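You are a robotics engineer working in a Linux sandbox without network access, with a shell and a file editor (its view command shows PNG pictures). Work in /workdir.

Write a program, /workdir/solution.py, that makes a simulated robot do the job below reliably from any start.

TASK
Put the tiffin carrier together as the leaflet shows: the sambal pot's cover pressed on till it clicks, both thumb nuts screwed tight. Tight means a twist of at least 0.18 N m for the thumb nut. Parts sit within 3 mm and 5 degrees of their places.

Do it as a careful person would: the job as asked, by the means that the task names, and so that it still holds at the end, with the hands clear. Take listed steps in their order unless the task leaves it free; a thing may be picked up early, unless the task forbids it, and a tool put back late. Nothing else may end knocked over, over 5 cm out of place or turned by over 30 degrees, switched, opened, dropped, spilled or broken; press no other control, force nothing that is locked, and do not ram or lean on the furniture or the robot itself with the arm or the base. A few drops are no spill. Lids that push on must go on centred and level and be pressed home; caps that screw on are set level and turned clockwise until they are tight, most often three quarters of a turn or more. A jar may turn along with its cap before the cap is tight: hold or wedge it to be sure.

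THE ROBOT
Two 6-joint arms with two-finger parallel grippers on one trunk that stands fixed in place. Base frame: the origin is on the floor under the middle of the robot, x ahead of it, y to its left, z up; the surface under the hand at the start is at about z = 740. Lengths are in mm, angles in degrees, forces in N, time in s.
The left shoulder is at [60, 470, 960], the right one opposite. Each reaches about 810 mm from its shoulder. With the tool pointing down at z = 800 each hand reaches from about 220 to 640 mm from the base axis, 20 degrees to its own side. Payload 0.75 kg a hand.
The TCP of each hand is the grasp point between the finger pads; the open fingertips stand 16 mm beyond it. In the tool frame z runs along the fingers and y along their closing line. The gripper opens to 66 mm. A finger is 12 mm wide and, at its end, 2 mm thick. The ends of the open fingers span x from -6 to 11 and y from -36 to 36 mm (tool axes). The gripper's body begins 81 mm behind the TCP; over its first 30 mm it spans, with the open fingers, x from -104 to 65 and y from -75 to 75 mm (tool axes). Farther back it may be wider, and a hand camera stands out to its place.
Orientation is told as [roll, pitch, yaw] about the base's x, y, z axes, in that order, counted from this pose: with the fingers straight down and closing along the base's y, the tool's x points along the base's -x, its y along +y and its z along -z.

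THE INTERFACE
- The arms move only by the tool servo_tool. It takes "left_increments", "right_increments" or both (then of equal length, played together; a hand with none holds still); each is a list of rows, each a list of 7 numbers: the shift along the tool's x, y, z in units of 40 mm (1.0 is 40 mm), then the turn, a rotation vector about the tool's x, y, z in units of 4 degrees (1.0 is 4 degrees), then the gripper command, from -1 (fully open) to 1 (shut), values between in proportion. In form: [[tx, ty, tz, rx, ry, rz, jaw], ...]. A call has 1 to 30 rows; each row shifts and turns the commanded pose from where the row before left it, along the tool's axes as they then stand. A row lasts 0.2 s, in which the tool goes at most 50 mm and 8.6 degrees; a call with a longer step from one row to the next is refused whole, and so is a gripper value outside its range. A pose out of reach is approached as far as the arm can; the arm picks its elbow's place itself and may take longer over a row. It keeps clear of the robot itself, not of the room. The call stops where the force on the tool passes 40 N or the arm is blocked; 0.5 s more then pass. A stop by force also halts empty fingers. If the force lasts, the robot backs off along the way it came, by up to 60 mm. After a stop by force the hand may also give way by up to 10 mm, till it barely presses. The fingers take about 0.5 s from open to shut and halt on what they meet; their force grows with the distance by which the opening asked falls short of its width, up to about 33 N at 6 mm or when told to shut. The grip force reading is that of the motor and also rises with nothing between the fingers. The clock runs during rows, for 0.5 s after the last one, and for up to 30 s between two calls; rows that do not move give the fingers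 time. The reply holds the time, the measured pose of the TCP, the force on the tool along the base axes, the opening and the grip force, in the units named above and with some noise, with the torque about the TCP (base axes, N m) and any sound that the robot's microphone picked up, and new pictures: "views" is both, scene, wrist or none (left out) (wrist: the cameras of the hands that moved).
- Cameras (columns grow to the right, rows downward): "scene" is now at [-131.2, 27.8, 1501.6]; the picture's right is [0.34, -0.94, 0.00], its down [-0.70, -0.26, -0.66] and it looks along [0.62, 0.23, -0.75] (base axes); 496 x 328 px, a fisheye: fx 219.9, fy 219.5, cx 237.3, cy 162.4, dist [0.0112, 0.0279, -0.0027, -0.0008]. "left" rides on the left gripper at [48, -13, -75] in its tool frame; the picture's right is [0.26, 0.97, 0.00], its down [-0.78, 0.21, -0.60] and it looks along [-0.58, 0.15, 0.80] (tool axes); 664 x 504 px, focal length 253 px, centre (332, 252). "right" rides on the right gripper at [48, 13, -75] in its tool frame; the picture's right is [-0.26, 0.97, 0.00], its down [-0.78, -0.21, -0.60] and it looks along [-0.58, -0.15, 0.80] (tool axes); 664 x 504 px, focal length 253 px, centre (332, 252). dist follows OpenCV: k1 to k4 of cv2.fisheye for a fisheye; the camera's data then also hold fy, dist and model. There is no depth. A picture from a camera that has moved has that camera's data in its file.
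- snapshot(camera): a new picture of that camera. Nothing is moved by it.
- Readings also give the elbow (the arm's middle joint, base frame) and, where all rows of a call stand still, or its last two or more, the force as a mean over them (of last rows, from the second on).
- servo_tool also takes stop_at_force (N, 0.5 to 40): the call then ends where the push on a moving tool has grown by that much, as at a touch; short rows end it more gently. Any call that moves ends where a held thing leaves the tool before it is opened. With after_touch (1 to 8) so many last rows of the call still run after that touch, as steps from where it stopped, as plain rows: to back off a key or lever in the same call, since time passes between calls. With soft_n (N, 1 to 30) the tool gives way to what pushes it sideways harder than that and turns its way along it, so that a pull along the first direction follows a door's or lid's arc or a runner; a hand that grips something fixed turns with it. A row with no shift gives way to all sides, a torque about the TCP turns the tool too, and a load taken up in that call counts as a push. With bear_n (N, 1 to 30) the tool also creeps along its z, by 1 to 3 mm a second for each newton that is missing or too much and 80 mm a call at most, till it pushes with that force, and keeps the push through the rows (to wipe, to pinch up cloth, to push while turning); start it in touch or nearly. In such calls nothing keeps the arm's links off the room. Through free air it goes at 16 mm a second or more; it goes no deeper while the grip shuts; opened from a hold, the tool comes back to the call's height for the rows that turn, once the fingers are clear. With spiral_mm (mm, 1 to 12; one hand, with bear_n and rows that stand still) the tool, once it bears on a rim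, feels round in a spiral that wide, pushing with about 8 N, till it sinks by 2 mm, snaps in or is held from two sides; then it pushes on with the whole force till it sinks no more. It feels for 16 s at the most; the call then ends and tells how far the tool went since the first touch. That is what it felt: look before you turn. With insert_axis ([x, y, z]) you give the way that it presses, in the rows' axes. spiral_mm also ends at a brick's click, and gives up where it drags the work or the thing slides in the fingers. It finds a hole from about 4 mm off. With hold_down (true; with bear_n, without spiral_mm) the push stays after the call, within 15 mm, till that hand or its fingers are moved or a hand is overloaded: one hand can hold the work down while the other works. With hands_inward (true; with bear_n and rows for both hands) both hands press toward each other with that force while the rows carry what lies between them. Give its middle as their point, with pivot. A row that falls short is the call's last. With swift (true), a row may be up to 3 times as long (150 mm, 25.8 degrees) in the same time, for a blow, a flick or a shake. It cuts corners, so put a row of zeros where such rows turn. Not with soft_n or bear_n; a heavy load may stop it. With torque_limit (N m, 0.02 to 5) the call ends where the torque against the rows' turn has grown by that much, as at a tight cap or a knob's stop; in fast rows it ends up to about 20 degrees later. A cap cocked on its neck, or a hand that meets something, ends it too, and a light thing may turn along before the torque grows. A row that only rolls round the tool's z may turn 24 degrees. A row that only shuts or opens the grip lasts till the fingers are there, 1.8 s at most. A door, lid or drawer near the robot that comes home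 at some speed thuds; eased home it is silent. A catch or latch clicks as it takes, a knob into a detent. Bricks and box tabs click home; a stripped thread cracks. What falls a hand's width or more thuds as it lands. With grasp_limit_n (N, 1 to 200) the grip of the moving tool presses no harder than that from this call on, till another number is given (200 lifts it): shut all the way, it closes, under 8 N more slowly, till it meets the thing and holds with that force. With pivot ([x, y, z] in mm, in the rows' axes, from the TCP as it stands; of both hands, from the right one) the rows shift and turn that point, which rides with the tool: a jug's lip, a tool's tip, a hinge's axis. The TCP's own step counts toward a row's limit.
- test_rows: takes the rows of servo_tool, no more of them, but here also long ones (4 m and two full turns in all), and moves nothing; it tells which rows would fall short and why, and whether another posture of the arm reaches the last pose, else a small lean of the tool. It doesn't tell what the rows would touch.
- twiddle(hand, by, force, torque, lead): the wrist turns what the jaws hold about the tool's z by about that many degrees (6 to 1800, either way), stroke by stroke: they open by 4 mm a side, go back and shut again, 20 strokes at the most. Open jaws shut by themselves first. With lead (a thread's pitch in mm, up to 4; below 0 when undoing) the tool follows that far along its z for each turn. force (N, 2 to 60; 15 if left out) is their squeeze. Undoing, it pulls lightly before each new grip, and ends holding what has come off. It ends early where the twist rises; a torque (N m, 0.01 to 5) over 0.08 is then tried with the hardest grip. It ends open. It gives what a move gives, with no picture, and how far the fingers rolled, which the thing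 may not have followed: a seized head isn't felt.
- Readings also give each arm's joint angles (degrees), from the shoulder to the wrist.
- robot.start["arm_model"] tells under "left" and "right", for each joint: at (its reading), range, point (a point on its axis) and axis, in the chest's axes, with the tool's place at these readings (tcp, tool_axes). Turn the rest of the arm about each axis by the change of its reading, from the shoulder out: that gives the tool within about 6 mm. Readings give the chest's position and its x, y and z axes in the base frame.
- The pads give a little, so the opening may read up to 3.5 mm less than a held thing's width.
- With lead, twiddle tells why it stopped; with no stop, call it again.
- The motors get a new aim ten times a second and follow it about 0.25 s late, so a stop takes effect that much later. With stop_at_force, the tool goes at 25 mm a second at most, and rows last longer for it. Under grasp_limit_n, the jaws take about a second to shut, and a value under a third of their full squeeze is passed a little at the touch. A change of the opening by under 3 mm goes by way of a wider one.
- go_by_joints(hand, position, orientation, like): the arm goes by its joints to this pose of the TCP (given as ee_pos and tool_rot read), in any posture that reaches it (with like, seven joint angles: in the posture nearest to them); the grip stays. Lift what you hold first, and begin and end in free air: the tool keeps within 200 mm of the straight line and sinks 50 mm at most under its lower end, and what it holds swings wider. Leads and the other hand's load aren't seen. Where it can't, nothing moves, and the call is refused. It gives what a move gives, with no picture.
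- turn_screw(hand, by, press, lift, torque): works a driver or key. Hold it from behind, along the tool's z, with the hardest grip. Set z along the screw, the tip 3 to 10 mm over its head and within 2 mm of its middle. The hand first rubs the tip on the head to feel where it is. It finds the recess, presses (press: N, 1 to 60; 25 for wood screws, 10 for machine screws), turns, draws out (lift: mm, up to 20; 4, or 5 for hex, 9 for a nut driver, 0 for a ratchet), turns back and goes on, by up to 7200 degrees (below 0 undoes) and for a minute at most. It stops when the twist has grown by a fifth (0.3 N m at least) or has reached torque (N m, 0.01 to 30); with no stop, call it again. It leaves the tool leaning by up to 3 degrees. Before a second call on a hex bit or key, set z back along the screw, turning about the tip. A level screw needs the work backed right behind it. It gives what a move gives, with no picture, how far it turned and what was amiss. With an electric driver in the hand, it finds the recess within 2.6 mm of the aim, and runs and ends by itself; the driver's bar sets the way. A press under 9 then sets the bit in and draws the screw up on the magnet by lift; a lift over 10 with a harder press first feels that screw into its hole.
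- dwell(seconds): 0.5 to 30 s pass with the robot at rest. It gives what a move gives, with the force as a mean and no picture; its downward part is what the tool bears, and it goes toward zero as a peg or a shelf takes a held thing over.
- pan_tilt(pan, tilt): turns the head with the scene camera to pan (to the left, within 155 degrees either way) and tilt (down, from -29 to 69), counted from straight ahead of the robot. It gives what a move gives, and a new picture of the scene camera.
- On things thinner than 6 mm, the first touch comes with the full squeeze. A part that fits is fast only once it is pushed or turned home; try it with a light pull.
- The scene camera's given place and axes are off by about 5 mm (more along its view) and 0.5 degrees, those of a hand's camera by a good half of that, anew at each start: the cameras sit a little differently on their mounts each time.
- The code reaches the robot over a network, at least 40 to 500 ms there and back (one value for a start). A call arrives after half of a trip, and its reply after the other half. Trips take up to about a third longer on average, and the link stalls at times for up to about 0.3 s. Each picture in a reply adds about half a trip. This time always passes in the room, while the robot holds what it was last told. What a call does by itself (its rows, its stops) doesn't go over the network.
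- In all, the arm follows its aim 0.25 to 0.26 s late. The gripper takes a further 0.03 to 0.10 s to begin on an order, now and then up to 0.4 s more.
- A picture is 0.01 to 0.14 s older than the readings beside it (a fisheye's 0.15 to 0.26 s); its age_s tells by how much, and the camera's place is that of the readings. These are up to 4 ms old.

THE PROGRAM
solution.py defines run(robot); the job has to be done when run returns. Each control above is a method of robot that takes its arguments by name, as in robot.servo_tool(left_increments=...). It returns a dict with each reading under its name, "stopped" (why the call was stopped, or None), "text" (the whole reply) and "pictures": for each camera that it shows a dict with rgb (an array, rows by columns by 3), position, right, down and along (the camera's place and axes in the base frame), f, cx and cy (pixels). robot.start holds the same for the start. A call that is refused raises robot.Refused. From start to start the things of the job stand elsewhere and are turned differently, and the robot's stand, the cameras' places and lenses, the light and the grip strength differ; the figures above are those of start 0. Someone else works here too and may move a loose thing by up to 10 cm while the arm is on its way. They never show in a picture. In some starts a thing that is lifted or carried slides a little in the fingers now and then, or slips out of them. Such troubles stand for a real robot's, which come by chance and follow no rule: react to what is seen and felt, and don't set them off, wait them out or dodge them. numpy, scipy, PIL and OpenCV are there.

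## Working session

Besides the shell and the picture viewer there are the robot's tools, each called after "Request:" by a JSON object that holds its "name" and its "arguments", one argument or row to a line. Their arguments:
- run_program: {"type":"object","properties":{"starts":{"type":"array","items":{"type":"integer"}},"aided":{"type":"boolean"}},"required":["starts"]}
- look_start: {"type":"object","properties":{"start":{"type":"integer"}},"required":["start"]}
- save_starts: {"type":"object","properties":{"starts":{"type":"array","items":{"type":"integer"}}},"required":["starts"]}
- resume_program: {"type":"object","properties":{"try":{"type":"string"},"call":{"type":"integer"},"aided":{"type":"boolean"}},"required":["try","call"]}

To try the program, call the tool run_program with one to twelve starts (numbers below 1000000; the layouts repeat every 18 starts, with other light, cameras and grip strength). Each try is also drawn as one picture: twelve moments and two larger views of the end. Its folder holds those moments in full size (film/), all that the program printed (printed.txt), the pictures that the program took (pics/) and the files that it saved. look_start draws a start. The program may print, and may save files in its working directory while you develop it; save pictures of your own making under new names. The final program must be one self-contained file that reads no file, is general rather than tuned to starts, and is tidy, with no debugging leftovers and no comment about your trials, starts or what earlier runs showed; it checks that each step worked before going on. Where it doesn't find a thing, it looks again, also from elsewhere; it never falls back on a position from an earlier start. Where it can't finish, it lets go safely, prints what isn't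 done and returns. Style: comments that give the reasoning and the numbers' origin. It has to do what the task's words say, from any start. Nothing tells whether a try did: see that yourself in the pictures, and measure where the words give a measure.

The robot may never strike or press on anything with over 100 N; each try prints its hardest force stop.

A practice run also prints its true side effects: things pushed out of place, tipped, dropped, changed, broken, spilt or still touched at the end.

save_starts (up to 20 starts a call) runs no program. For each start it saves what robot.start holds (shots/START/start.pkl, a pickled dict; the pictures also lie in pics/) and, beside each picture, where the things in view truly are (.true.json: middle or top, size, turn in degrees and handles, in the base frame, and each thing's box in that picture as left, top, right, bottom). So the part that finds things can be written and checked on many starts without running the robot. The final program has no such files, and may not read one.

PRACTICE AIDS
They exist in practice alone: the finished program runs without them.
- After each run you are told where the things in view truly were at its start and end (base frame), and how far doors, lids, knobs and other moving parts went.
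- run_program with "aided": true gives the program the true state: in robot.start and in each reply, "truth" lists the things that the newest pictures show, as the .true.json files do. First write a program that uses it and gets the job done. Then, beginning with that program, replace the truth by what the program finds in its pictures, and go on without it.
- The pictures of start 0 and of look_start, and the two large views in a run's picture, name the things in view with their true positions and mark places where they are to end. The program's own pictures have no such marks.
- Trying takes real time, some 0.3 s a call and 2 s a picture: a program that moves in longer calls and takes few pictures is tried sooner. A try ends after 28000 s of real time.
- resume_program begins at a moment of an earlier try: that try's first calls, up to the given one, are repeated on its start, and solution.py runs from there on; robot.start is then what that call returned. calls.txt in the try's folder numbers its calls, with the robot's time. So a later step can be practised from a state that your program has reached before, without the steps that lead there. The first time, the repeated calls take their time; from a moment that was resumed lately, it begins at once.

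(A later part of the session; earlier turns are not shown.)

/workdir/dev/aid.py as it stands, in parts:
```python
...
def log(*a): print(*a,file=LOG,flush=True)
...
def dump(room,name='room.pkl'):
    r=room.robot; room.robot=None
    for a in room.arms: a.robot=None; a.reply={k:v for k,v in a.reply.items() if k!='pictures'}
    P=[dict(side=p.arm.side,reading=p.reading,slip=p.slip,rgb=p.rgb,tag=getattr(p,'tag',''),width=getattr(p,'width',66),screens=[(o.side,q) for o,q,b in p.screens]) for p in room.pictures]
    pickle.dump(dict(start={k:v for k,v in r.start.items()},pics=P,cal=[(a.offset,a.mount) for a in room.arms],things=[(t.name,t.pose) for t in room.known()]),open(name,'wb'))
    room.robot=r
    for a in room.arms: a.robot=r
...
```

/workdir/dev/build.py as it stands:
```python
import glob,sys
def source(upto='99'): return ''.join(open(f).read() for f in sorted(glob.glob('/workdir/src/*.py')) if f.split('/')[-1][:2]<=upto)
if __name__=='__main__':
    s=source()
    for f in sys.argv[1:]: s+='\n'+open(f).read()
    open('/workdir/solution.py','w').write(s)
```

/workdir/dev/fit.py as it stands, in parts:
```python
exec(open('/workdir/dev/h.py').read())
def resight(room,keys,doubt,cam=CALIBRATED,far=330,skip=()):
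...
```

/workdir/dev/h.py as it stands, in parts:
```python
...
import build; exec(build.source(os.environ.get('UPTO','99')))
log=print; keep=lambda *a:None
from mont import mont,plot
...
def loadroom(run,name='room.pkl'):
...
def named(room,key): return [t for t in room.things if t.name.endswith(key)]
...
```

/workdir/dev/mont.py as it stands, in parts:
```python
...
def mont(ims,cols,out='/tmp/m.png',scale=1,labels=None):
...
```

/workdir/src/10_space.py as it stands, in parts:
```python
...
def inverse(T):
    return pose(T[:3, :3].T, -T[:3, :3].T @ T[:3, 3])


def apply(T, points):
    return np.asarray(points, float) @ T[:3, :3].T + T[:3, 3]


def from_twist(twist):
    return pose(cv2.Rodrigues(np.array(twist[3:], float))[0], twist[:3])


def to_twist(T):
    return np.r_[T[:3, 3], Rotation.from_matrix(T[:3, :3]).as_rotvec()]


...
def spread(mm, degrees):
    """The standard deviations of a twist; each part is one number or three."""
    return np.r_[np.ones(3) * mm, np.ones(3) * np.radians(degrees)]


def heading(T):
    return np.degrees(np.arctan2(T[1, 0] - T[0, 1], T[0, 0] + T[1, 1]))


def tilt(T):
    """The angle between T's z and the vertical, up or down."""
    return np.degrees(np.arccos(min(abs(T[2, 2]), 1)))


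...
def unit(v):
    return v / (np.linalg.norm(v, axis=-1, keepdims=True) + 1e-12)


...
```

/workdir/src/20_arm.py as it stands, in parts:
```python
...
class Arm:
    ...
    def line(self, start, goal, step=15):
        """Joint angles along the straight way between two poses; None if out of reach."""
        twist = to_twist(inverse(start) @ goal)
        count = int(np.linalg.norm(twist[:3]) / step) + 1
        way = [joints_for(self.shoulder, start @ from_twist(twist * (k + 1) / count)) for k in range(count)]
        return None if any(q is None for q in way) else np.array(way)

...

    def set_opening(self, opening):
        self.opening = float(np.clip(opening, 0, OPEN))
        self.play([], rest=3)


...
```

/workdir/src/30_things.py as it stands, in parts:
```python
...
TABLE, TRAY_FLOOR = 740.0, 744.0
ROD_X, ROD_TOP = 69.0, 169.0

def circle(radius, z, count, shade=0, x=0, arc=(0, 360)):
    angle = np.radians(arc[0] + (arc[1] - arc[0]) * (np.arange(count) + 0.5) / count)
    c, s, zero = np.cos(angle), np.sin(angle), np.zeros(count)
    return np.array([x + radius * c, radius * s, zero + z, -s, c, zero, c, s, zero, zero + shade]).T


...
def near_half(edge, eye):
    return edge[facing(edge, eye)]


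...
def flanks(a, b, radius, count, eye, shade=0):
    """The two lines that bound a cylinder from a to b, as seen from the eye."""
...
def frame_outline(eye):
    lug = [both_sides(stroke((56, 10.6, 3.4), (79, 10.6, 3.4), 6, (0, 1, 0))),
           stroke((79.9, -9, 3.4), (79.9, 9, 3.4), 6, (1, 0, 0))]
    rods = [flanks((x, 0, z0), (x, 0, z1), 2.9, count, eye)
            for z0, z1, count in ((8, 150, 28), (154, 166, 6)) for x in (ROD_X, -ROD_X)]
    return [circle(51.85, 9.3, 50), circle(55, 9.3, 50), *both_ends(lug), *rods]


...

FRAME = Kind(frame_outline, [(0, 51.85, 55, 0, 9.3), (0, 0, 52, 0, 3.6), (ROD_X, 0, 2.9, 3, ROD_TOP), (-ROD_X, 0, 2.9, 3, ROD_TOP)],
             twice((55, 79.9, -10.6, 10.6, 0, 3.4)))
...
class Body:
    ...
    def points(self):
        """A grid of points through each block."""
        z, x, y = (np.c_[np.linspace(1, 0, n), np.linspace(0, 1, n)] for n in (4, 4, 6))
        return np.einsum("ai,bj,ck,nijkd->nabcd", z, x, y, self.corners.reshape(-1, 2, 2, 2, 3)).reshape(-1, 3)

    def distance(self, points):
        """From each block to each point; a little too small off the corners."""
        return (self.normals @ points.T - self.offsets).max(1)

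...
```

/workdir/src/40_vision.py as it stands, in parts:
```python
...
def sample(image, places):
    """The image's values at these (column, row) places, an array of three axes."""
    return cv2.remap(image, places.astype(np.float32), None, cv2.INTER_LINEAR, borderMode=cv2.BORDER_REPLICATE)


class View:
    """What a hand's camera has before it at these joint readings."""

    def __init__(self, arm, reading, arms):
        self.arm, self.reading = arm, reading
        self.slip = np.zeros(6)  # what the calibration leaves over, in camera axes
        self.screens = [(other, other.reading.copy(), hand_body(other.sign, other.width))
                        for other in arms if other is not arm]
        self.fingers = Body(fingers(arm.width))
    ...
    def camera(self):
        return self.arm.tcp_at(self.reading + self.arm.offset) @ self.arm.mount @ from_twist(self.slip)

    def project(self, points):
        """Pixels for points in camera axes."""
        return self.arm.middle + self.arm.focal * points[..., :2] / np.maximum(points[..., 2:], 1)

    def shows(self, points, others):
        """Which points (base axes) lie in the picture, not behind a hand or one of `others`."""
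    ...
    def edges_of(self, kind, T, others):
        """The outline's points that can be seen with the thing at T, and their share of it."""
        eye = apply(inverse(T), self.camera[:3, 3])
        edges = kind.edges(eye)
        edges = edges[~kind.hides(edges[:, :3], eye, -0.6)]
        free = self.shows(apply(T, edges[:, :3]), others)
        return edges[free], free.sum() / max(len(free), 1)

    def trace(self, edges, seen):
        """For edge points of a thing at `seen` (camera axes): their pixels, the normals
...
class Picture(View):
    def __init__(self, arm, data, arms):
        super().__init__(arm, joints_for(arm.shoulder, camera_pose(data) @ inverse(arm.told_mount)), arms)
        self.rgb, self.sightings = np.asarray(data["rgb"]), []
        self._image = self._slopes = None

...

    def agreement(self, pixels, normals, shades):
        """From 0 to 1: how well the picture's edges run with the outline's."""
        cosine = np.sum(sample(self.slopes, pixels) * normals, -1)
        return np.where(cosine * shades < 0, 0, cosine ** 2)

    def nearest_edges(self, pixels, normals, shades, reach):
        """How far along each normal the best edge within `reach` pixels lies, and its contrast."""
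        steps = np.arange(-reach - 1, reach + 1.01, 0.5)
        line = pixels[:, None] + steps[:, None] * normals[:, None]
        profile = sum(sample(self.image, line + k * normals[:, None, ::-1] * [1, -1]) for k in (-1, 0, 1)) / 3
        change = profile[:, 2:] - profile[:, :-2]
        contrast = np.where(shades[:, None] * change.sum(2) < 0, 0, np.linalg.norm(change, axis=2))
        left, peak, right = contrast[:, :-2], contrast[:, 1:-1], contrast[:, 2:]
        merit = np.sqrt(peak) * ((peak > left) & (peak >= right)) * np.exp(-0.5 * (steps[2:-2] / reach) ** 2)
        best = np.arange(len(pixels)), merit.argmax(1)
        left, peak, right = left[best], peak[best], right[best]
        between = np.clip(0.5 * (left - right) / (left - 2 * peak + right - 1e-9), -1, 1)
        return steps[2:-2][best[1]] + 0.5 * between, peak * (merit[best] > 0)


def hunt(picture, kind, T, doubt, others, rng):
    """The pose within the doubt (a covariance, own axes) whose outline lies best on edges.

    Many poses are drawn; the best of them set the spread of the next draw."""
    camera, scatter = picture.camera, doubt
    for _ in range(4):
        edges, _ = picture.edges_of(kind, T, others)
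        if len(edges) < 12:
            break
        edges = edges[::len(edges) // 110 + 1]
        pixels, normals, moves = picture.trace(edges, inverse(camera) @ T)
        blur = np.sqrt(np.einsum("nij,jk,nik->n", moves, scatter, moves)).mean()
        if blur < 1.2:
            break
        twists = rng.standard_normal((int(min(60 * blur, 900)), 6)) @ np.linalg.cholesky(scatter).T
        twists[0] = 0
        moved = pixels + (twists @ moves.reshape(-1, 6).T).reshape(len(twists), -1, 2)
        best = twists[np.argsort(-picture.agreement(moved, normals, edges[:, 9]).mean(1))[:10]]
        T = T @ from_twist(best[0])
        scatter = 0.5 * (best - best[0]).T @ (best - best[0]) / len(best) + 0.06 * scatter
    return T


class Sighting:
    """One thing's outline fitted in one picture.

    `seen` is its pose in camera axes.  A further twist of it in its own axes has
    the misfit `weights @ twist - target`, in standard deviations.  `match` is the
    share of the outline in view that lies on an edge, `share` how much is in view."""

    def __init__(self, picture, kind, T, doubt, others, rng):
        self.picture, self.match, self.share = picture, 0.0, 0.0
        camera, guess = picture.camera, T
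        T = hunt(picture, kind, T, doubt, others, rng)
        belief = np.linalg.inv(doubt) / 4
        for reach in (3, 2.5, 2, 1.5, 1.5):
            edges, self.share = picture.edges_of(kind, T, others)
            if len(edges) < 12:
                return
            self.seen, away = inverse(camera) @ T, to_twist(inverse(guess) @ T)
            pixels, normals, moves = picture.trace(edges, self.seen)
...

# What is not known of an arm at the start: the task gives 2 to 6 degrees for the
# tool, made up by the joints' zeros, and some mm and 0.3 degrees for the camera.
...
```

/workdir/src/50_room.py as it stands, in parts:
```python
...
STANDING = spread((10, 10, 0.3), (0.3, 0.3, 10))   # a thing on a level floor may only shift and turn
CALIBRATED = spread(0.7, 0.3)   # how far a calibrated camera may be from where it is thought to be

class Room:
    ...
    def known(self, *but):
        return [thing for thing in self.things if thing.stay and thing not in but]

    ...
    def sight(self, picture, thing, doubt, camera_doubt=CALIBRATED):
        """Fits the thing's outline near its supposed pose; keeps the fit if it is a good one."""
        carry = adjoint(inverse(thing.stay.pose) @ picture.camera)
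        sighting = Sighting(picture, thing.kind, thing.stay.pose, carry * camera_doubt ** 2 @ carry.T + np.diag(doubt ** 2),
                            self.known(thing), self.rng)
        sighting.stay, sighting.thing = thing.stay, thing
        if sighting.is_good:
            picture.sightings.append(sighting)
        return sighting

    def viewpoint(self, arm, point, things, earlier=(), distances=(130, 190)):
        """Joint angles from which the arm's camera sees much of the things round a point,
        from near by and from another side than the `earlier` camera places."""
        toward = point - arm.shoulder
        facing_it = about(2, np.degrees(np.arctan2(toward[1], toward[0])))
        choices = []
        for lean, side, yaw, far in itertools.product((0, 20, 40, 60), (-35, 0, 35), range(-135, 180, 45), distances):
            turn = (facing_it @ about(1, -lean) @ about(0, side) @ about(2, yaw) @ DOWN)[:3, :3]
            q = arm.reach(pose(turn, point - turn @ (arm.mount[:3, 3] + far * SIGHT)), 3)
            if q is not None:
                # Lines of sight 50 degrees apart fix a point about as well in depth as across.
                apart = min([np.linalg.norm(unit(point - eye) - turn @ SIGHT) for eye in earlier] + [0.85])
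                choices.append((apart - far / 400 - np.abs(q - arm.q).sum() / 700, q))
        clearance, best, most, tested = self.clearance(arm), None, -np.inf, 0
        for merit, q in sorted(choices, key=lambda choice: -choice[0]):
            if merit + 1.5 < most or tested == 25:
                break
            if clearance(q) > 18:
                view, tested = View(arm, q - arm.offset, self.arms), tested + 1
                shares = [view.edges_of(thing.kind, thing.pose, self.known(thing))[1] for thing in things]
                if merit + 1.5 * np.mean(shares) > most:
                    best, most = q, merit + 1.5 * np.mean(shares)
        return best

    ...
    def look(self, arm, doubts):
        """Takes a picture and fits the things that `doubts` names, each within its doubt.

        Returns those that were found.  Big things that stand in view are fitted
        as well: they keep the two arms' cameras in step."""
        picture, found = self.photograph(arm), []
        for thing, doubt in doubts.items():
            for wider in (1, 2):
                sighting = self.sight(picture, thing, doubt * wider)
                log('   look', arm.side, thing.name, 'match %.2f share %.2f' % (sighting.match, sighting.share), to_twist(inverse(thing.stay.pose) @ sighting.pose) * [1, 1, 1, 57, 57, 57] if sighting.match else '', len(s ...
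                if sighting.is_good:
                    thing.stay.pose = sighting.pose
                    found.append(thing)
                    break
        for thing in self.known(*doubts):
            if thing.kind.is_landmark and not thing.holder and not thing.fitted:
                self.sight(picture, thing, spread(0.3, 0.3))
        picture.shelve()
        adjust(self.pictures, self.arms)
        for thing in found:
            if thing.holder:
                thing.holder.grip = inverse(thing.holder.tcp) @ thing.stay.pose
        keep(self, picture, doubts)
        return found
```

```bash
cd /workdir; cat > dev/show.py <<'E'
import sys,cv2,glob; sys.path.insert(0,'/workdir/dev')
from mont import mont
run=sys.argv[1]; ns=[int(a) for a in sys.argv[2].split(',')]; sc=float(sys.argv[3]) if len(sys.argv)>3 else .66; cols=int(sys.argv[4]) if len(sys.argv)>4 else 3
mont([cv2.imread(f'/workdir/runs/{run}/look{n:03d}.jpg')[...,::-1] for n in ns],min(cols,len(ns)),scale=sc,labels=ns)
E
python3 dev/show.py 009_start4 19,21,30,31,33,37
```

```text
(no output)
```

View /tmp/m.png

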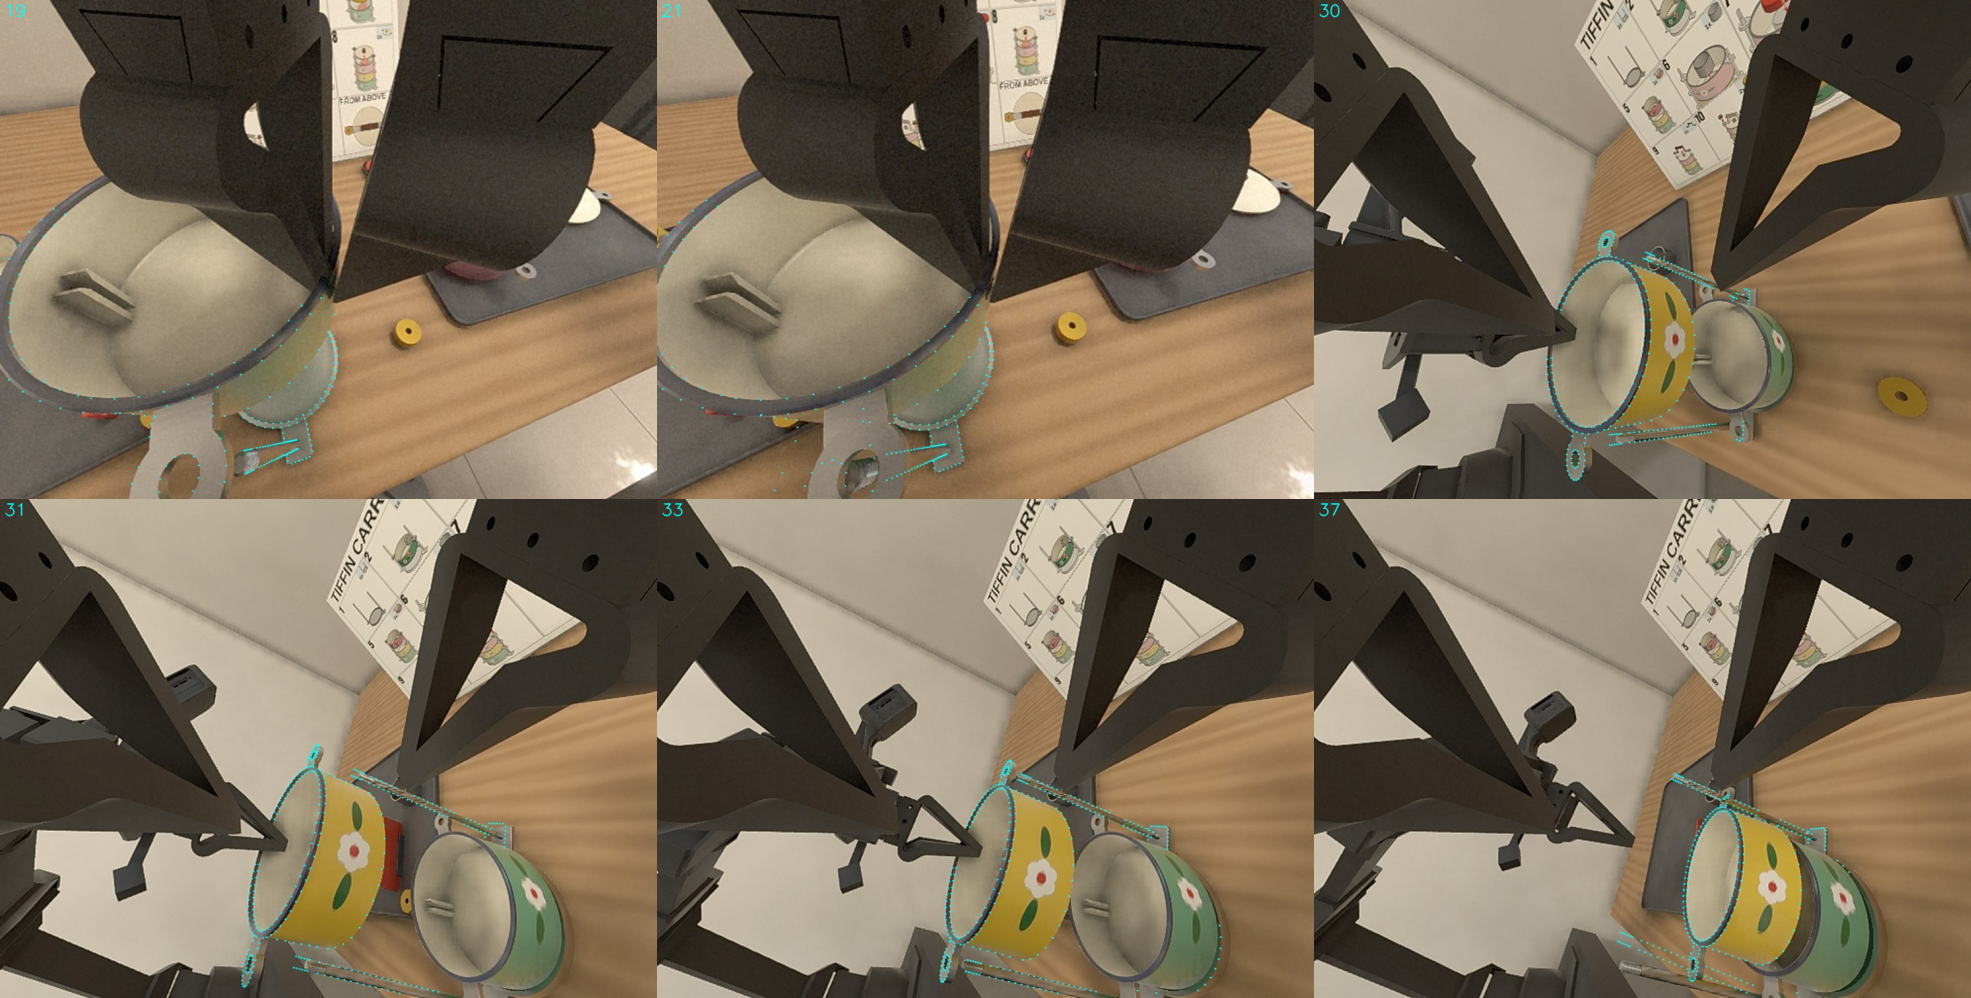

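```bash
cd /workdir; df -h /workdir | tail -1; du -sh runs; ls runs/009_start4/pics | head -5; cat > /tmp/a.py <<'E'
import pickle,numpy as np
np.set_printoptions(precision=3, suppress=True, linewidth=170)
for s in range(12,18):
    L=pickle.load(open(f'/workdir/runs/007_start{s}/log.pkl','rb')); k=s%6
    R=np.array([l[2] for l in L]); C=np.array([l[1] for l in L]); tag=np.array([l[0] for l in L]); d=np.diff(R,axis=0)
    for t in('ramp','step','still'): print(k,t,d[tag[1:]==t].std(0),end=' ')
    print()
L=pickle.load(open('/workdir/runs/007_start13/log.pkl','rb'))
for a,b in list(zip(L,L[1:]))[100:140:2]: print(b[0],round(b[1][1]-a[1][1],2),b[2]-a[2],b[1]-b[2])
E
python3 /tmp/a.py
```

```text
/dev/vda        252G  2.5G   79G   4% /
985M	runs
000_left.json
000_left.png
000_right.json
000_right.png
000_scene.json
0 ramp [0.056 0.024 0.039 0.027 0.076 0.033] 0 step [1.409 0.045 0.08  0.117 0.199 0.08 ] 0 still [0.046 0.021 0.036 0.049 0.07  0.034] 
1 ramp [0.022 0.081 0.078 0.044 0.16  0.029] 1 step [0.025 2.196 0.1   0.073 0.24  0.053] 1 still [0.018 0.092 0.04  0.04  0.074 0.025] 
2 ramp [0.021 0.039 0.129 0.05  0.227 0.041] 2 step [0.023 0.039 2.02  0.087 0.326 0.041] 2 still [0.017 0.032 0.098 0.041 0.094 0.022] 
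3 ramp [0.014 0.028 0.048 0.101 0.096 0.025] 3 step [0.024 0.05  0.088 1.255 0.155 0.051] 3 still [0.017 0.023 0.036 0.063 0.049 0.021] 
4 ramp [0.014 0.03  0.048 0.031 0.145 0.036] 4 step [0.028 0.043 0.083 0.086 1.266 0.041] 4 still [0.018 0.026 0.048 0.04  0.079 0.023] 
5 ramp [0.014 0.027 0.043 0.046 0.094 0.102] 5 step [0.024 0.036 0.067 0.148 0.218 1.379] 5 still [0.011 0.022 0.046 0.062 0.137 0.104] 
step -2.0 [ 0.017 -0.709  0.015  0.064  0.275  0.005] [-0.032 -1.204 -0.847  0.013  0.151 -0.243]
step 0.64 [-0.008  0.012 -0.052 -0.043  0.319 -0.   ] [-0.024 -0.575 -0.779  0.056 -0.186 -0.243]
step 4.43 [ 0.001  3.608  0.279 -0.014 -0.528  0.003] [-0.026  0.249 -1.058  0.071  0.342 -0.245]
step -5.41 [-0.017 -4.303 -0.003 -0.001  0.088 -0.05 ] [-0.035 -1.204 -1.031  0.094 -0.067 -0.253]
step -4.33 [ 0.062 -4.56   0.057 -0.164 -0.098  0.091] [-0.104 -0.955 -1.082  0.258  0.005 -0.352]
step -1.23 [ 0.008 -0.932 -0.1    0.052  0.252 -0.073] [-0.075 -1.204 -0.992  0.123 -0.223 -0.24 ]
step 0.7 [-0.009 -0.048 -0.009 -0.016 -0.303  0.004] [-0.066 -0.456 -0.945  0.14   0.042 -0.244]
step 5.6 [-0.036  4.947 -0.008  0.012  0.14  -0.002] [-0.029  0.197 -0.918  0.128 -0.118 -0.242]
step 1.12 [ 0.031  1.265 -0.045  0.031  0.001  0.046] [-0.077 -0.001 -0.85   0.178 -0.147 -0.313]
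step 0.34 [-0.062  0.485  0.066  0.074 -0.11  -0.06 ] [-0.008 -0.166 -0.89   0.104 -0.046 -0.246]
step -1.97 [ 0.023 -0.297 -0.1   -0.118  0.236  0.03 ] [-0.034 -1.87  -0.744  0.222 -0.298 -0.278]
step -1.02 [-0.006 -1.126  0.065  0.03  -0.078 -0.029] [-0.03  -1.778 -0.685  0.192 -0.326 -0.252]
step 1.43 [ 0.02   0.004 -0.089 -0.055 -0.495  0.02 ] [-0.052 -0.378 -0.486  0.247  0.08  -0.274]
step -0.54 [ 0.024 -0.069  0.167  0.158  0.283  0.014] [-0.077 -0.849 -0.67   0.089 -0.185 -0.288]
step -0.99 [-0.036 -0.073 -0.064 -0.018 -0.223 -0.037] [-0.033 -1.782 -0.563  0.107  0.011 -0.244]
step -0.23 [-0.017 -0.157  0.03   0.059  0.207 -0.021] [-0.034 -1.86  -0.497  0.068 -0.431 -0.243]
step 4.85 [-0.01   2.95  -0.006  0.039 -0.364  0.036] [-0.043  0.093 -0.488  0.089 -0.038 -0.301]
step 0.52 [ 0.011  0.675  0.185  0.007 -0.001 -0.059] [-0.065 -0.278 -0.586  0.182 -0.105 -0.271]
step 0.42 [-0.013  0.13   0.288  0.02  -0.558 -0.019] [-0.052  0.01  -0.875  0.162  0.453 -0.252]
step -1.91 [-0.031 -0.113 -0.137  0.044  0.47   0.071] [-0.063 -1.815 -0.727  0.196 -0.054 -0.376]
```

```bash
cd /workdir; cat > /tmp/a.py <<'E'
exec(open('/workdir/dev/h.py').read())
ims=[]
for run,c in zip(['008_start4','008_start9'],pickle.load(open('/tmp/cal8.pkl','rb'))):
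    room=loadroom(run)
    for a,(o,m) in zip(room.arms,c['cal']): a.offset,a.mount=o,m
    for p,s in zip(room.pictures,c['slips']): p.slip=s
    th=named(room,'frame')[0]; T=c['poses'][room.things.index(th)]
    for p in room.pictures:
        for x in(69,-69):
            tip=apply(T,(x,0,165)); e=p.camera[:3,3]-tip
            if p.tag=='frame' and np.linalg.norm(e)<125 and p.shows(tip[None],[])[0]:
                S=14; side=unit(np.cross([0,0,1],e)); u,z=np.meshgrid(np.arange(-7,7,1/S),np.arange(10,-18,-1/S))
                P=tip+u[...,None]*side+z[...,None]*[0,0,1]
                im=cv2.remap((255*(p.rgb/255.)**.8).astype(np.uint8),p.project(apply(inverse(p.camera),P)).astype(np.float32),None,cv2.INTER_CUBIC)
                for zz in(169,164,159,154): cv2.line(im,(0,int((175-zz)*S)),(30,int((175-zz)*S)),(0,255,255)); cv2.putText(im,str(zz),(0,int((175-zz)*S)-2),0,.4,(0,255,255))
                cv2.putText(im,'el %d d %d'%(np.degrees(np.arcsin(unit(e)[2])),np.linalg.norm(e)),(40,15),0,.5,(0,255,255)); ims.append(im)
mont(ims[:10],10)
E
python3 /tmp/a.py
```

```text
(no output)
```

View /tmp/m.png

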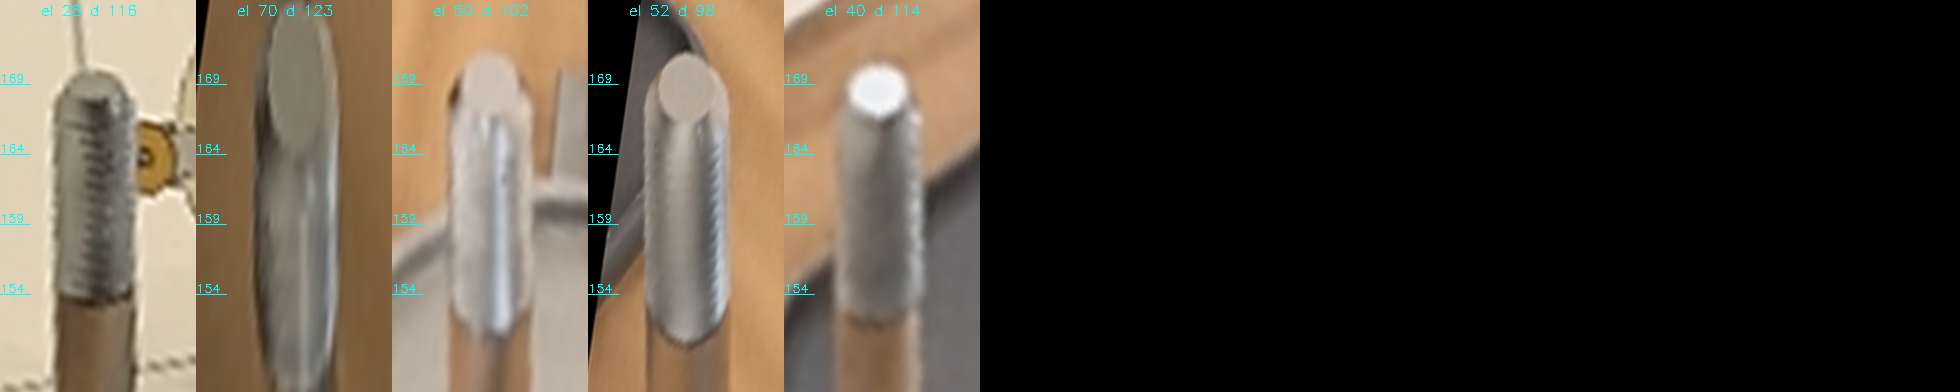

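```bash
cd /workdir; python3 - <<'E'
s=open('/workdir/src/30_things.py').read()
s=s.replace('''    rods = [flanks((x, 0, z0), (x, 0, z1), 2.9, count, eye)
            for z0, z1, count in ((8, 150, 28), (154, 166, 6)) for x in (ROD_X, -ROD_X)]
''','''    # The rods mirror what is round them; their threaded ends show better.
    rods = [edge for x in (ROD_X, -ROD_X) for edge in (
        flanks((x, 0, 8), (x, 0, 152), 2.87, 20, eye), flanks((x, 0, 155), (x, 0, 167), 2.95, 8, eye),
        circle(2, 168.8, 10, 0, x), near_half(circle(2.95, 154.5, 8, 0, x), eye))]
''').replace("ROD_X, ROD_TOP = 69.0, 169.0","ROD_X, ROD_TOP = 69.0, 168.8").replace("(ROD_X, 0, 2.9, 3, ROD_TOP), (-ROD_X, 0, 2.9, 3, ROD_TOP)","(ROD_X, 0, 2.9, 3, 168), (-ROD_X, 0, 2.9, 3, 168)")
open('/workdir/src/30_things.py','w').write(s)
s=open('/workdir/src/40_vision.py').read()
a=s.index('def hunt('); b=s.index('# What is not known of an arm')
new='''def hunt(picture, kind, T, doubt, others, rng):
    """The pose within the doubt (a covariance, own axes) whose outline lies best on edges.

    A swarm of poses is bred from its best members, first on blurred edges, then on sharper ones."""
    edges, _ = picture.edges_of(kind, T, others)
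    if len(edges) < 12:
        return T
    edges, seen = edges[::len(edges) // 110 + 1], inverse(picture.camera) @ T
    _, normals, moves = picture.trace(edges, seen)
    slopes, belief = np.einsum("ni,nij->nj", normals, moves), np.linalg.inv(doubt)
    stiffness = slopes.T @ slopes / len(slopes)   # a twist's mean square shift of the edges
    coarsest = int(np.clip(np.log2(np.sqrt(np.sum(stiffness * doubt)) / 1.5), 0, 3))
    swarm = rng.standard_normal((600, 6)) @ np.linalg.cholesky(doubt).T * rng.uniform(0, 1.5, (600, 1))
    for blur in np.repeat(np.arange(coarsest, -1, -1), 3):
        turns = seen[:3, :3] @ Rotation.from_rotvec(swarm[:, 3:]).as_matrix()
        pixels = picture.project(edges[:, :3] @ turns.transpose(0, 2, 1) + apply(seen, swarm[:, :3])[:, None])
        merit = picture.agreement(pixels, normals, edges[:, 9], blur).mean(1) - ODDNESS * np.sum(swarm @ belief * swarm, 1)
        best = swarm[np.argsort(-merit)[:24]]
        step = np.linalg.cholesky(np.linalg.inv(6 * stiffness / 4 ** blur + 4 * belief))
        swarm = np.vstack([best, np.repeat(best, 10, axis=0) + rng.standard_normal((240, 6)) @ step.T * rng.uniform(0.3, 2, (240, 1))])
    return T @ from_twist(best[0])


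class Sighting:
    """One thing's outline fitted in one picture, beginning at the pose `start`.

    `seen` is its pose in camera axes.  A further twist of it in its own axes has
    the misfit `weights @ twist - target`, in standard deviations.  `match` is the
    share of the outline in view that lies on an edge, `share` how much is in view."""

    def __init__(self, picture, kind, start, guess, doubt, others):
        self.picture, self.pose, self.match, self.merit = picture, start, 0.0, -np.inf
        camera, belief = picture.camera, np.linalg.inv(doubt)
        for turn, reach in enumerate((2.5, 2, 1.5, 1.5)):
            if turn % 2 == 0:
                edges, self.share = picture.edges_of(kind, self.pose, others)
            if len(edges) < 12:
                return
            self.seen, away = inverse(camera) @ self.pose, to_twist(inverse(guess) @ self.pose)
            pixels, normals, moves = picture.trace(edges, self.seen)
            gaps, contrast = picture.nearest_edges(pixels, normals, edges[:, 9], reach)
            slopes, twist = np.einsum("ni,nij->nj", normals, moves), np.zeros(6)
            for k in range(4):
                # A clear edge is found to about 0.3 pixels; stray ones count for less and less.
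                trust = np.clip(contrast / 12, 0, 1) * (contrast > 2.5) / 0.3 ** 2
                trust /= 1 + ((gaps - slopes @ twist) / max(0.3, reach / (2 + k))) ** 2
                twist = np.linalg.solve(slopes.T * trust @ slopes + belief, slopes.T * trust @ gaps - belief @ away)
            self.pose = self.pose @ from_twist(twist)
        aligned = picture.agreement((pixels + gaps[:, None] * normals)[None], normals, 0)[0] > 0.3
        # Close to the lens the model's own errors of 0.2 mm are more than a pixel.
        near = np.maximum(0.75, 0.25 * np.linalg.norm(moves[:, 0, :3], axis=1))
        self.hits = (np.abs(gaps - slopes @ twist) < near) & (contrast > 2.5) & aligned
        self.match = self.hits.mean()
        self.merit = self.match - ODDNESS * (away + twist) @ belief @ (away + twist)
        rows = np.linalg.qr(np.c_[slopes, gaps] * np.sqrt(trust)[:, None], mode="r")[:6]
        # Blur and the model's own errors shift whole edges by some 0.1 pixels or mm,
        # which no number of points averages out; that tells most on the distance.
        eye = inverse(self.seen)[:3, 3]
        bias = np.hypot(0.07, 0.1 * np.linalg.norm(eye) / picture.arm.focal)
        floor = np.diag(np.r_[[0.6 * bias] * 3, [bias / kind.radius] * 3] ** 2)
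        floor[:3, :3] += np.outer(eye, eye) * (bias / kind.radius) ** 2
        rows = np.linalg.solve(np.linalg.cholesky(np.eye(6) + rows[:, :6] @ floor @ rows[:, :6].T), rows)
        self.weights, self.target = rows[:, :6], rows[:, 6]

    @property
    def is_good(self):
        return self.match > 0.55 and self.merit > 0.45 and self.share > 0.12


def best_sighting(picture, kind, guess, doubt, others, rng):
    """Fits from the guess itself and from up to three hunts; a very good fit ends it early."""
    best = Sighting(picture, kind, guess, guess, doubt, others)
    for _ in range(3):
        if best.merit > 0.85 or best.share < 0.05:
            break
        found = Sighting(picture, kind, hunt(picture, kind, guess, doubt, others, rng), guess, doubt, others)
        again = np.abs(apply(found.pose, kind.points[::20]) - apply(best.pose, kind.points[::20])).max() < 1
        best = max(best, found, key=lambda sighting: sighting.merit)
        if again:
            break
    return best


'''
s=s[:a]+new+s[b:]
a=s.index('    def agreement'); b=s.index('    def nearest_edges')
s=s[:a]+'''    def agreement(self, pixels, normals, shades, blur=0):
        """Up to 1: how well the picture's edges run with the outline's, within 2 ** blur pixels."""
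        if not blur:
            cosine = np.sum(sample(self.slopes, pixels) * normals, -1)
            return np.where(cosine * shades < 0, 0, cosine ** 2)
        if not self._blurred:
            self._blurred = [doubled(self.slopes)]
            for _ in range(3):
                self._blurred.append(1.5 * cv2.pyrDown(self._blurred[-1]))
        return np.sum(sample(self._blurred[blur], pixels / 2 ** blur) * doubled(normals), -1).clip(-0.2, 1)

'''+s[b:]
s=s.replace("self._image = self._slopes = None","self._image = self._slopes = self._blurred = None")
s=s.replace('''class View:''','''def doubled(v):
    """Directions at twice their angle: the two sides of a thin line then add up."""
    return np.stack([v[..., 0] ** 2 - v[..., 1] ** 2, 2 * v[..., 0] * v[..., 1]], -1)


ODDNESS = 0.004   # a pose five standard deviations from the guess must match a tenth better


class View:''')
open('/workdir/src/40_vision.py','w').write(s)
s=open('/workdir/src/50_room.py').read()
s=s.replace('''        sighting = Sighting(picture, thing.kind, thing.stay.pose, carry * camera_doubt ** 2 @ carry.T + np.diag(doubt ** 2),
                            self.known(thing), self.rng)
''','''        doubt = carry * camera_doubt ** 2 @ carry.T + (np.diag(doubt ** 2) if doubt.ndim == 1 else doubt)
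        record(self, picture, thing, doubt)
        sighting = best_sighting(picture, thing.kind, thing.stay.pose, doubt, self.known(thing), self.rng)
''').replace("self.sight(picture, thing, doubt * wider)","self.sight(picture, thing, doubt * wider ** doubt.ndim)").replace("CALIBRATED = spread(0.7, 0.3)","CALIBRATED = spread(0.6, 0.2)").replace("distances=(130, 190)","distances=(130, 190, 250)")
open('/workdir/src/50_room.py','w').write(s)
s=open('/workdir/src/20_arm.py').read()
s=s.replace('''    def set_opening''','''    def drop_of(self, mm, point):
        """The turn of the shoulder alone that lowers a point of the tool by so many mm."""
        reach = np.hypot(*(apply(self.tcp, point) - self.shoulder)[:2])
        return np.array([0, np.degrees(mm / reach), 0, 0, 0, 0])

    def set_opening''')
open('/workdir/src/20_arm.py','w').write(s)
h=open('/workdir/dev/h.py').read().replace("keep=lambda *a:None","keep=record=lambda *a:None"); open('/workdir/dev/h.py','w').write(h)
E
cat >> dev/aid.py <<'E'
REC=open('sights.pkl','wb')
def record(room,p,thing,doubt):
    pickle.dump(dict(n=room.pictures.index(p),side=p.arm.side,reading=p.reading,slip=p.slip,widths=[a.width for a in room.arms],screen=p.screens[0][1],cal=[(a.offset,a.mount) for a in room.arms],name=thing.name,held=bool(thing.holder),T=thing.stay.pose,doubt=doubt,others=[(o.name,o.pose) for o in room.known(thing)]),REC); REC.flush()
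def truth(room,thing):
    T=[t for t in room.robot.truth.values() if t['name']==thing.name]; c=apply(thing.pose,(0,0,thing.kind.height/2)); t=min(T,key=lambda t:np.linalg.norm(c-t['centre']))
    return 'true %s yaw %s tilt %s | est %s yaw %.1f tilt %.1f'%(t['centre'],t['yaw'],t['tilt'],c.round(1),heading(thing.pose),tilt(thing.pose))
E
ls runs/009_start4/pics | sed -n 5,14p; head -c 600 runs/009_start4/calls.txt
```

```text
000_scene.json
000_scene.png
007_left.json
007_left.png
009_left.json
009_left.png
012_left.json
012_left.png
014_left.json
014_left.png
1 0.8 s go_by_joints
2 1.6 s go_by_joints
3 5.0 s servo_tool
4 7.6 s servo_tool
5 9.2 s servo_tool
6 9.3 s snapshot
7 10.9 s servo_tool
8 11.0 s snapshot
9 15.1 s servo_tool
10 15.2 s snapshot
11 17.3 s servo_tool
12 17.4 s snapshot
13 19.6 s servo_tool
14 19.7 s snapshot
15 22.3 s servo_tool
16 22.4 s snapshot
17 24.4 s servo_tool
18 24.5 s snapshot
19 27.8 s servo_tool
20 29.4 s servo_tool
21 29.4 s snapshot
22 31.1 s servo_tool
23 31.2 s snapshot
24 35.2 s servo_tool
25 35.3 s snapshot
26 37.3 s servo_tool
27 37.4 s snapshot
28 39.8 s servo_tool
29 39.9 s snapshot
30 42.5 s servo_tool
31 42
```

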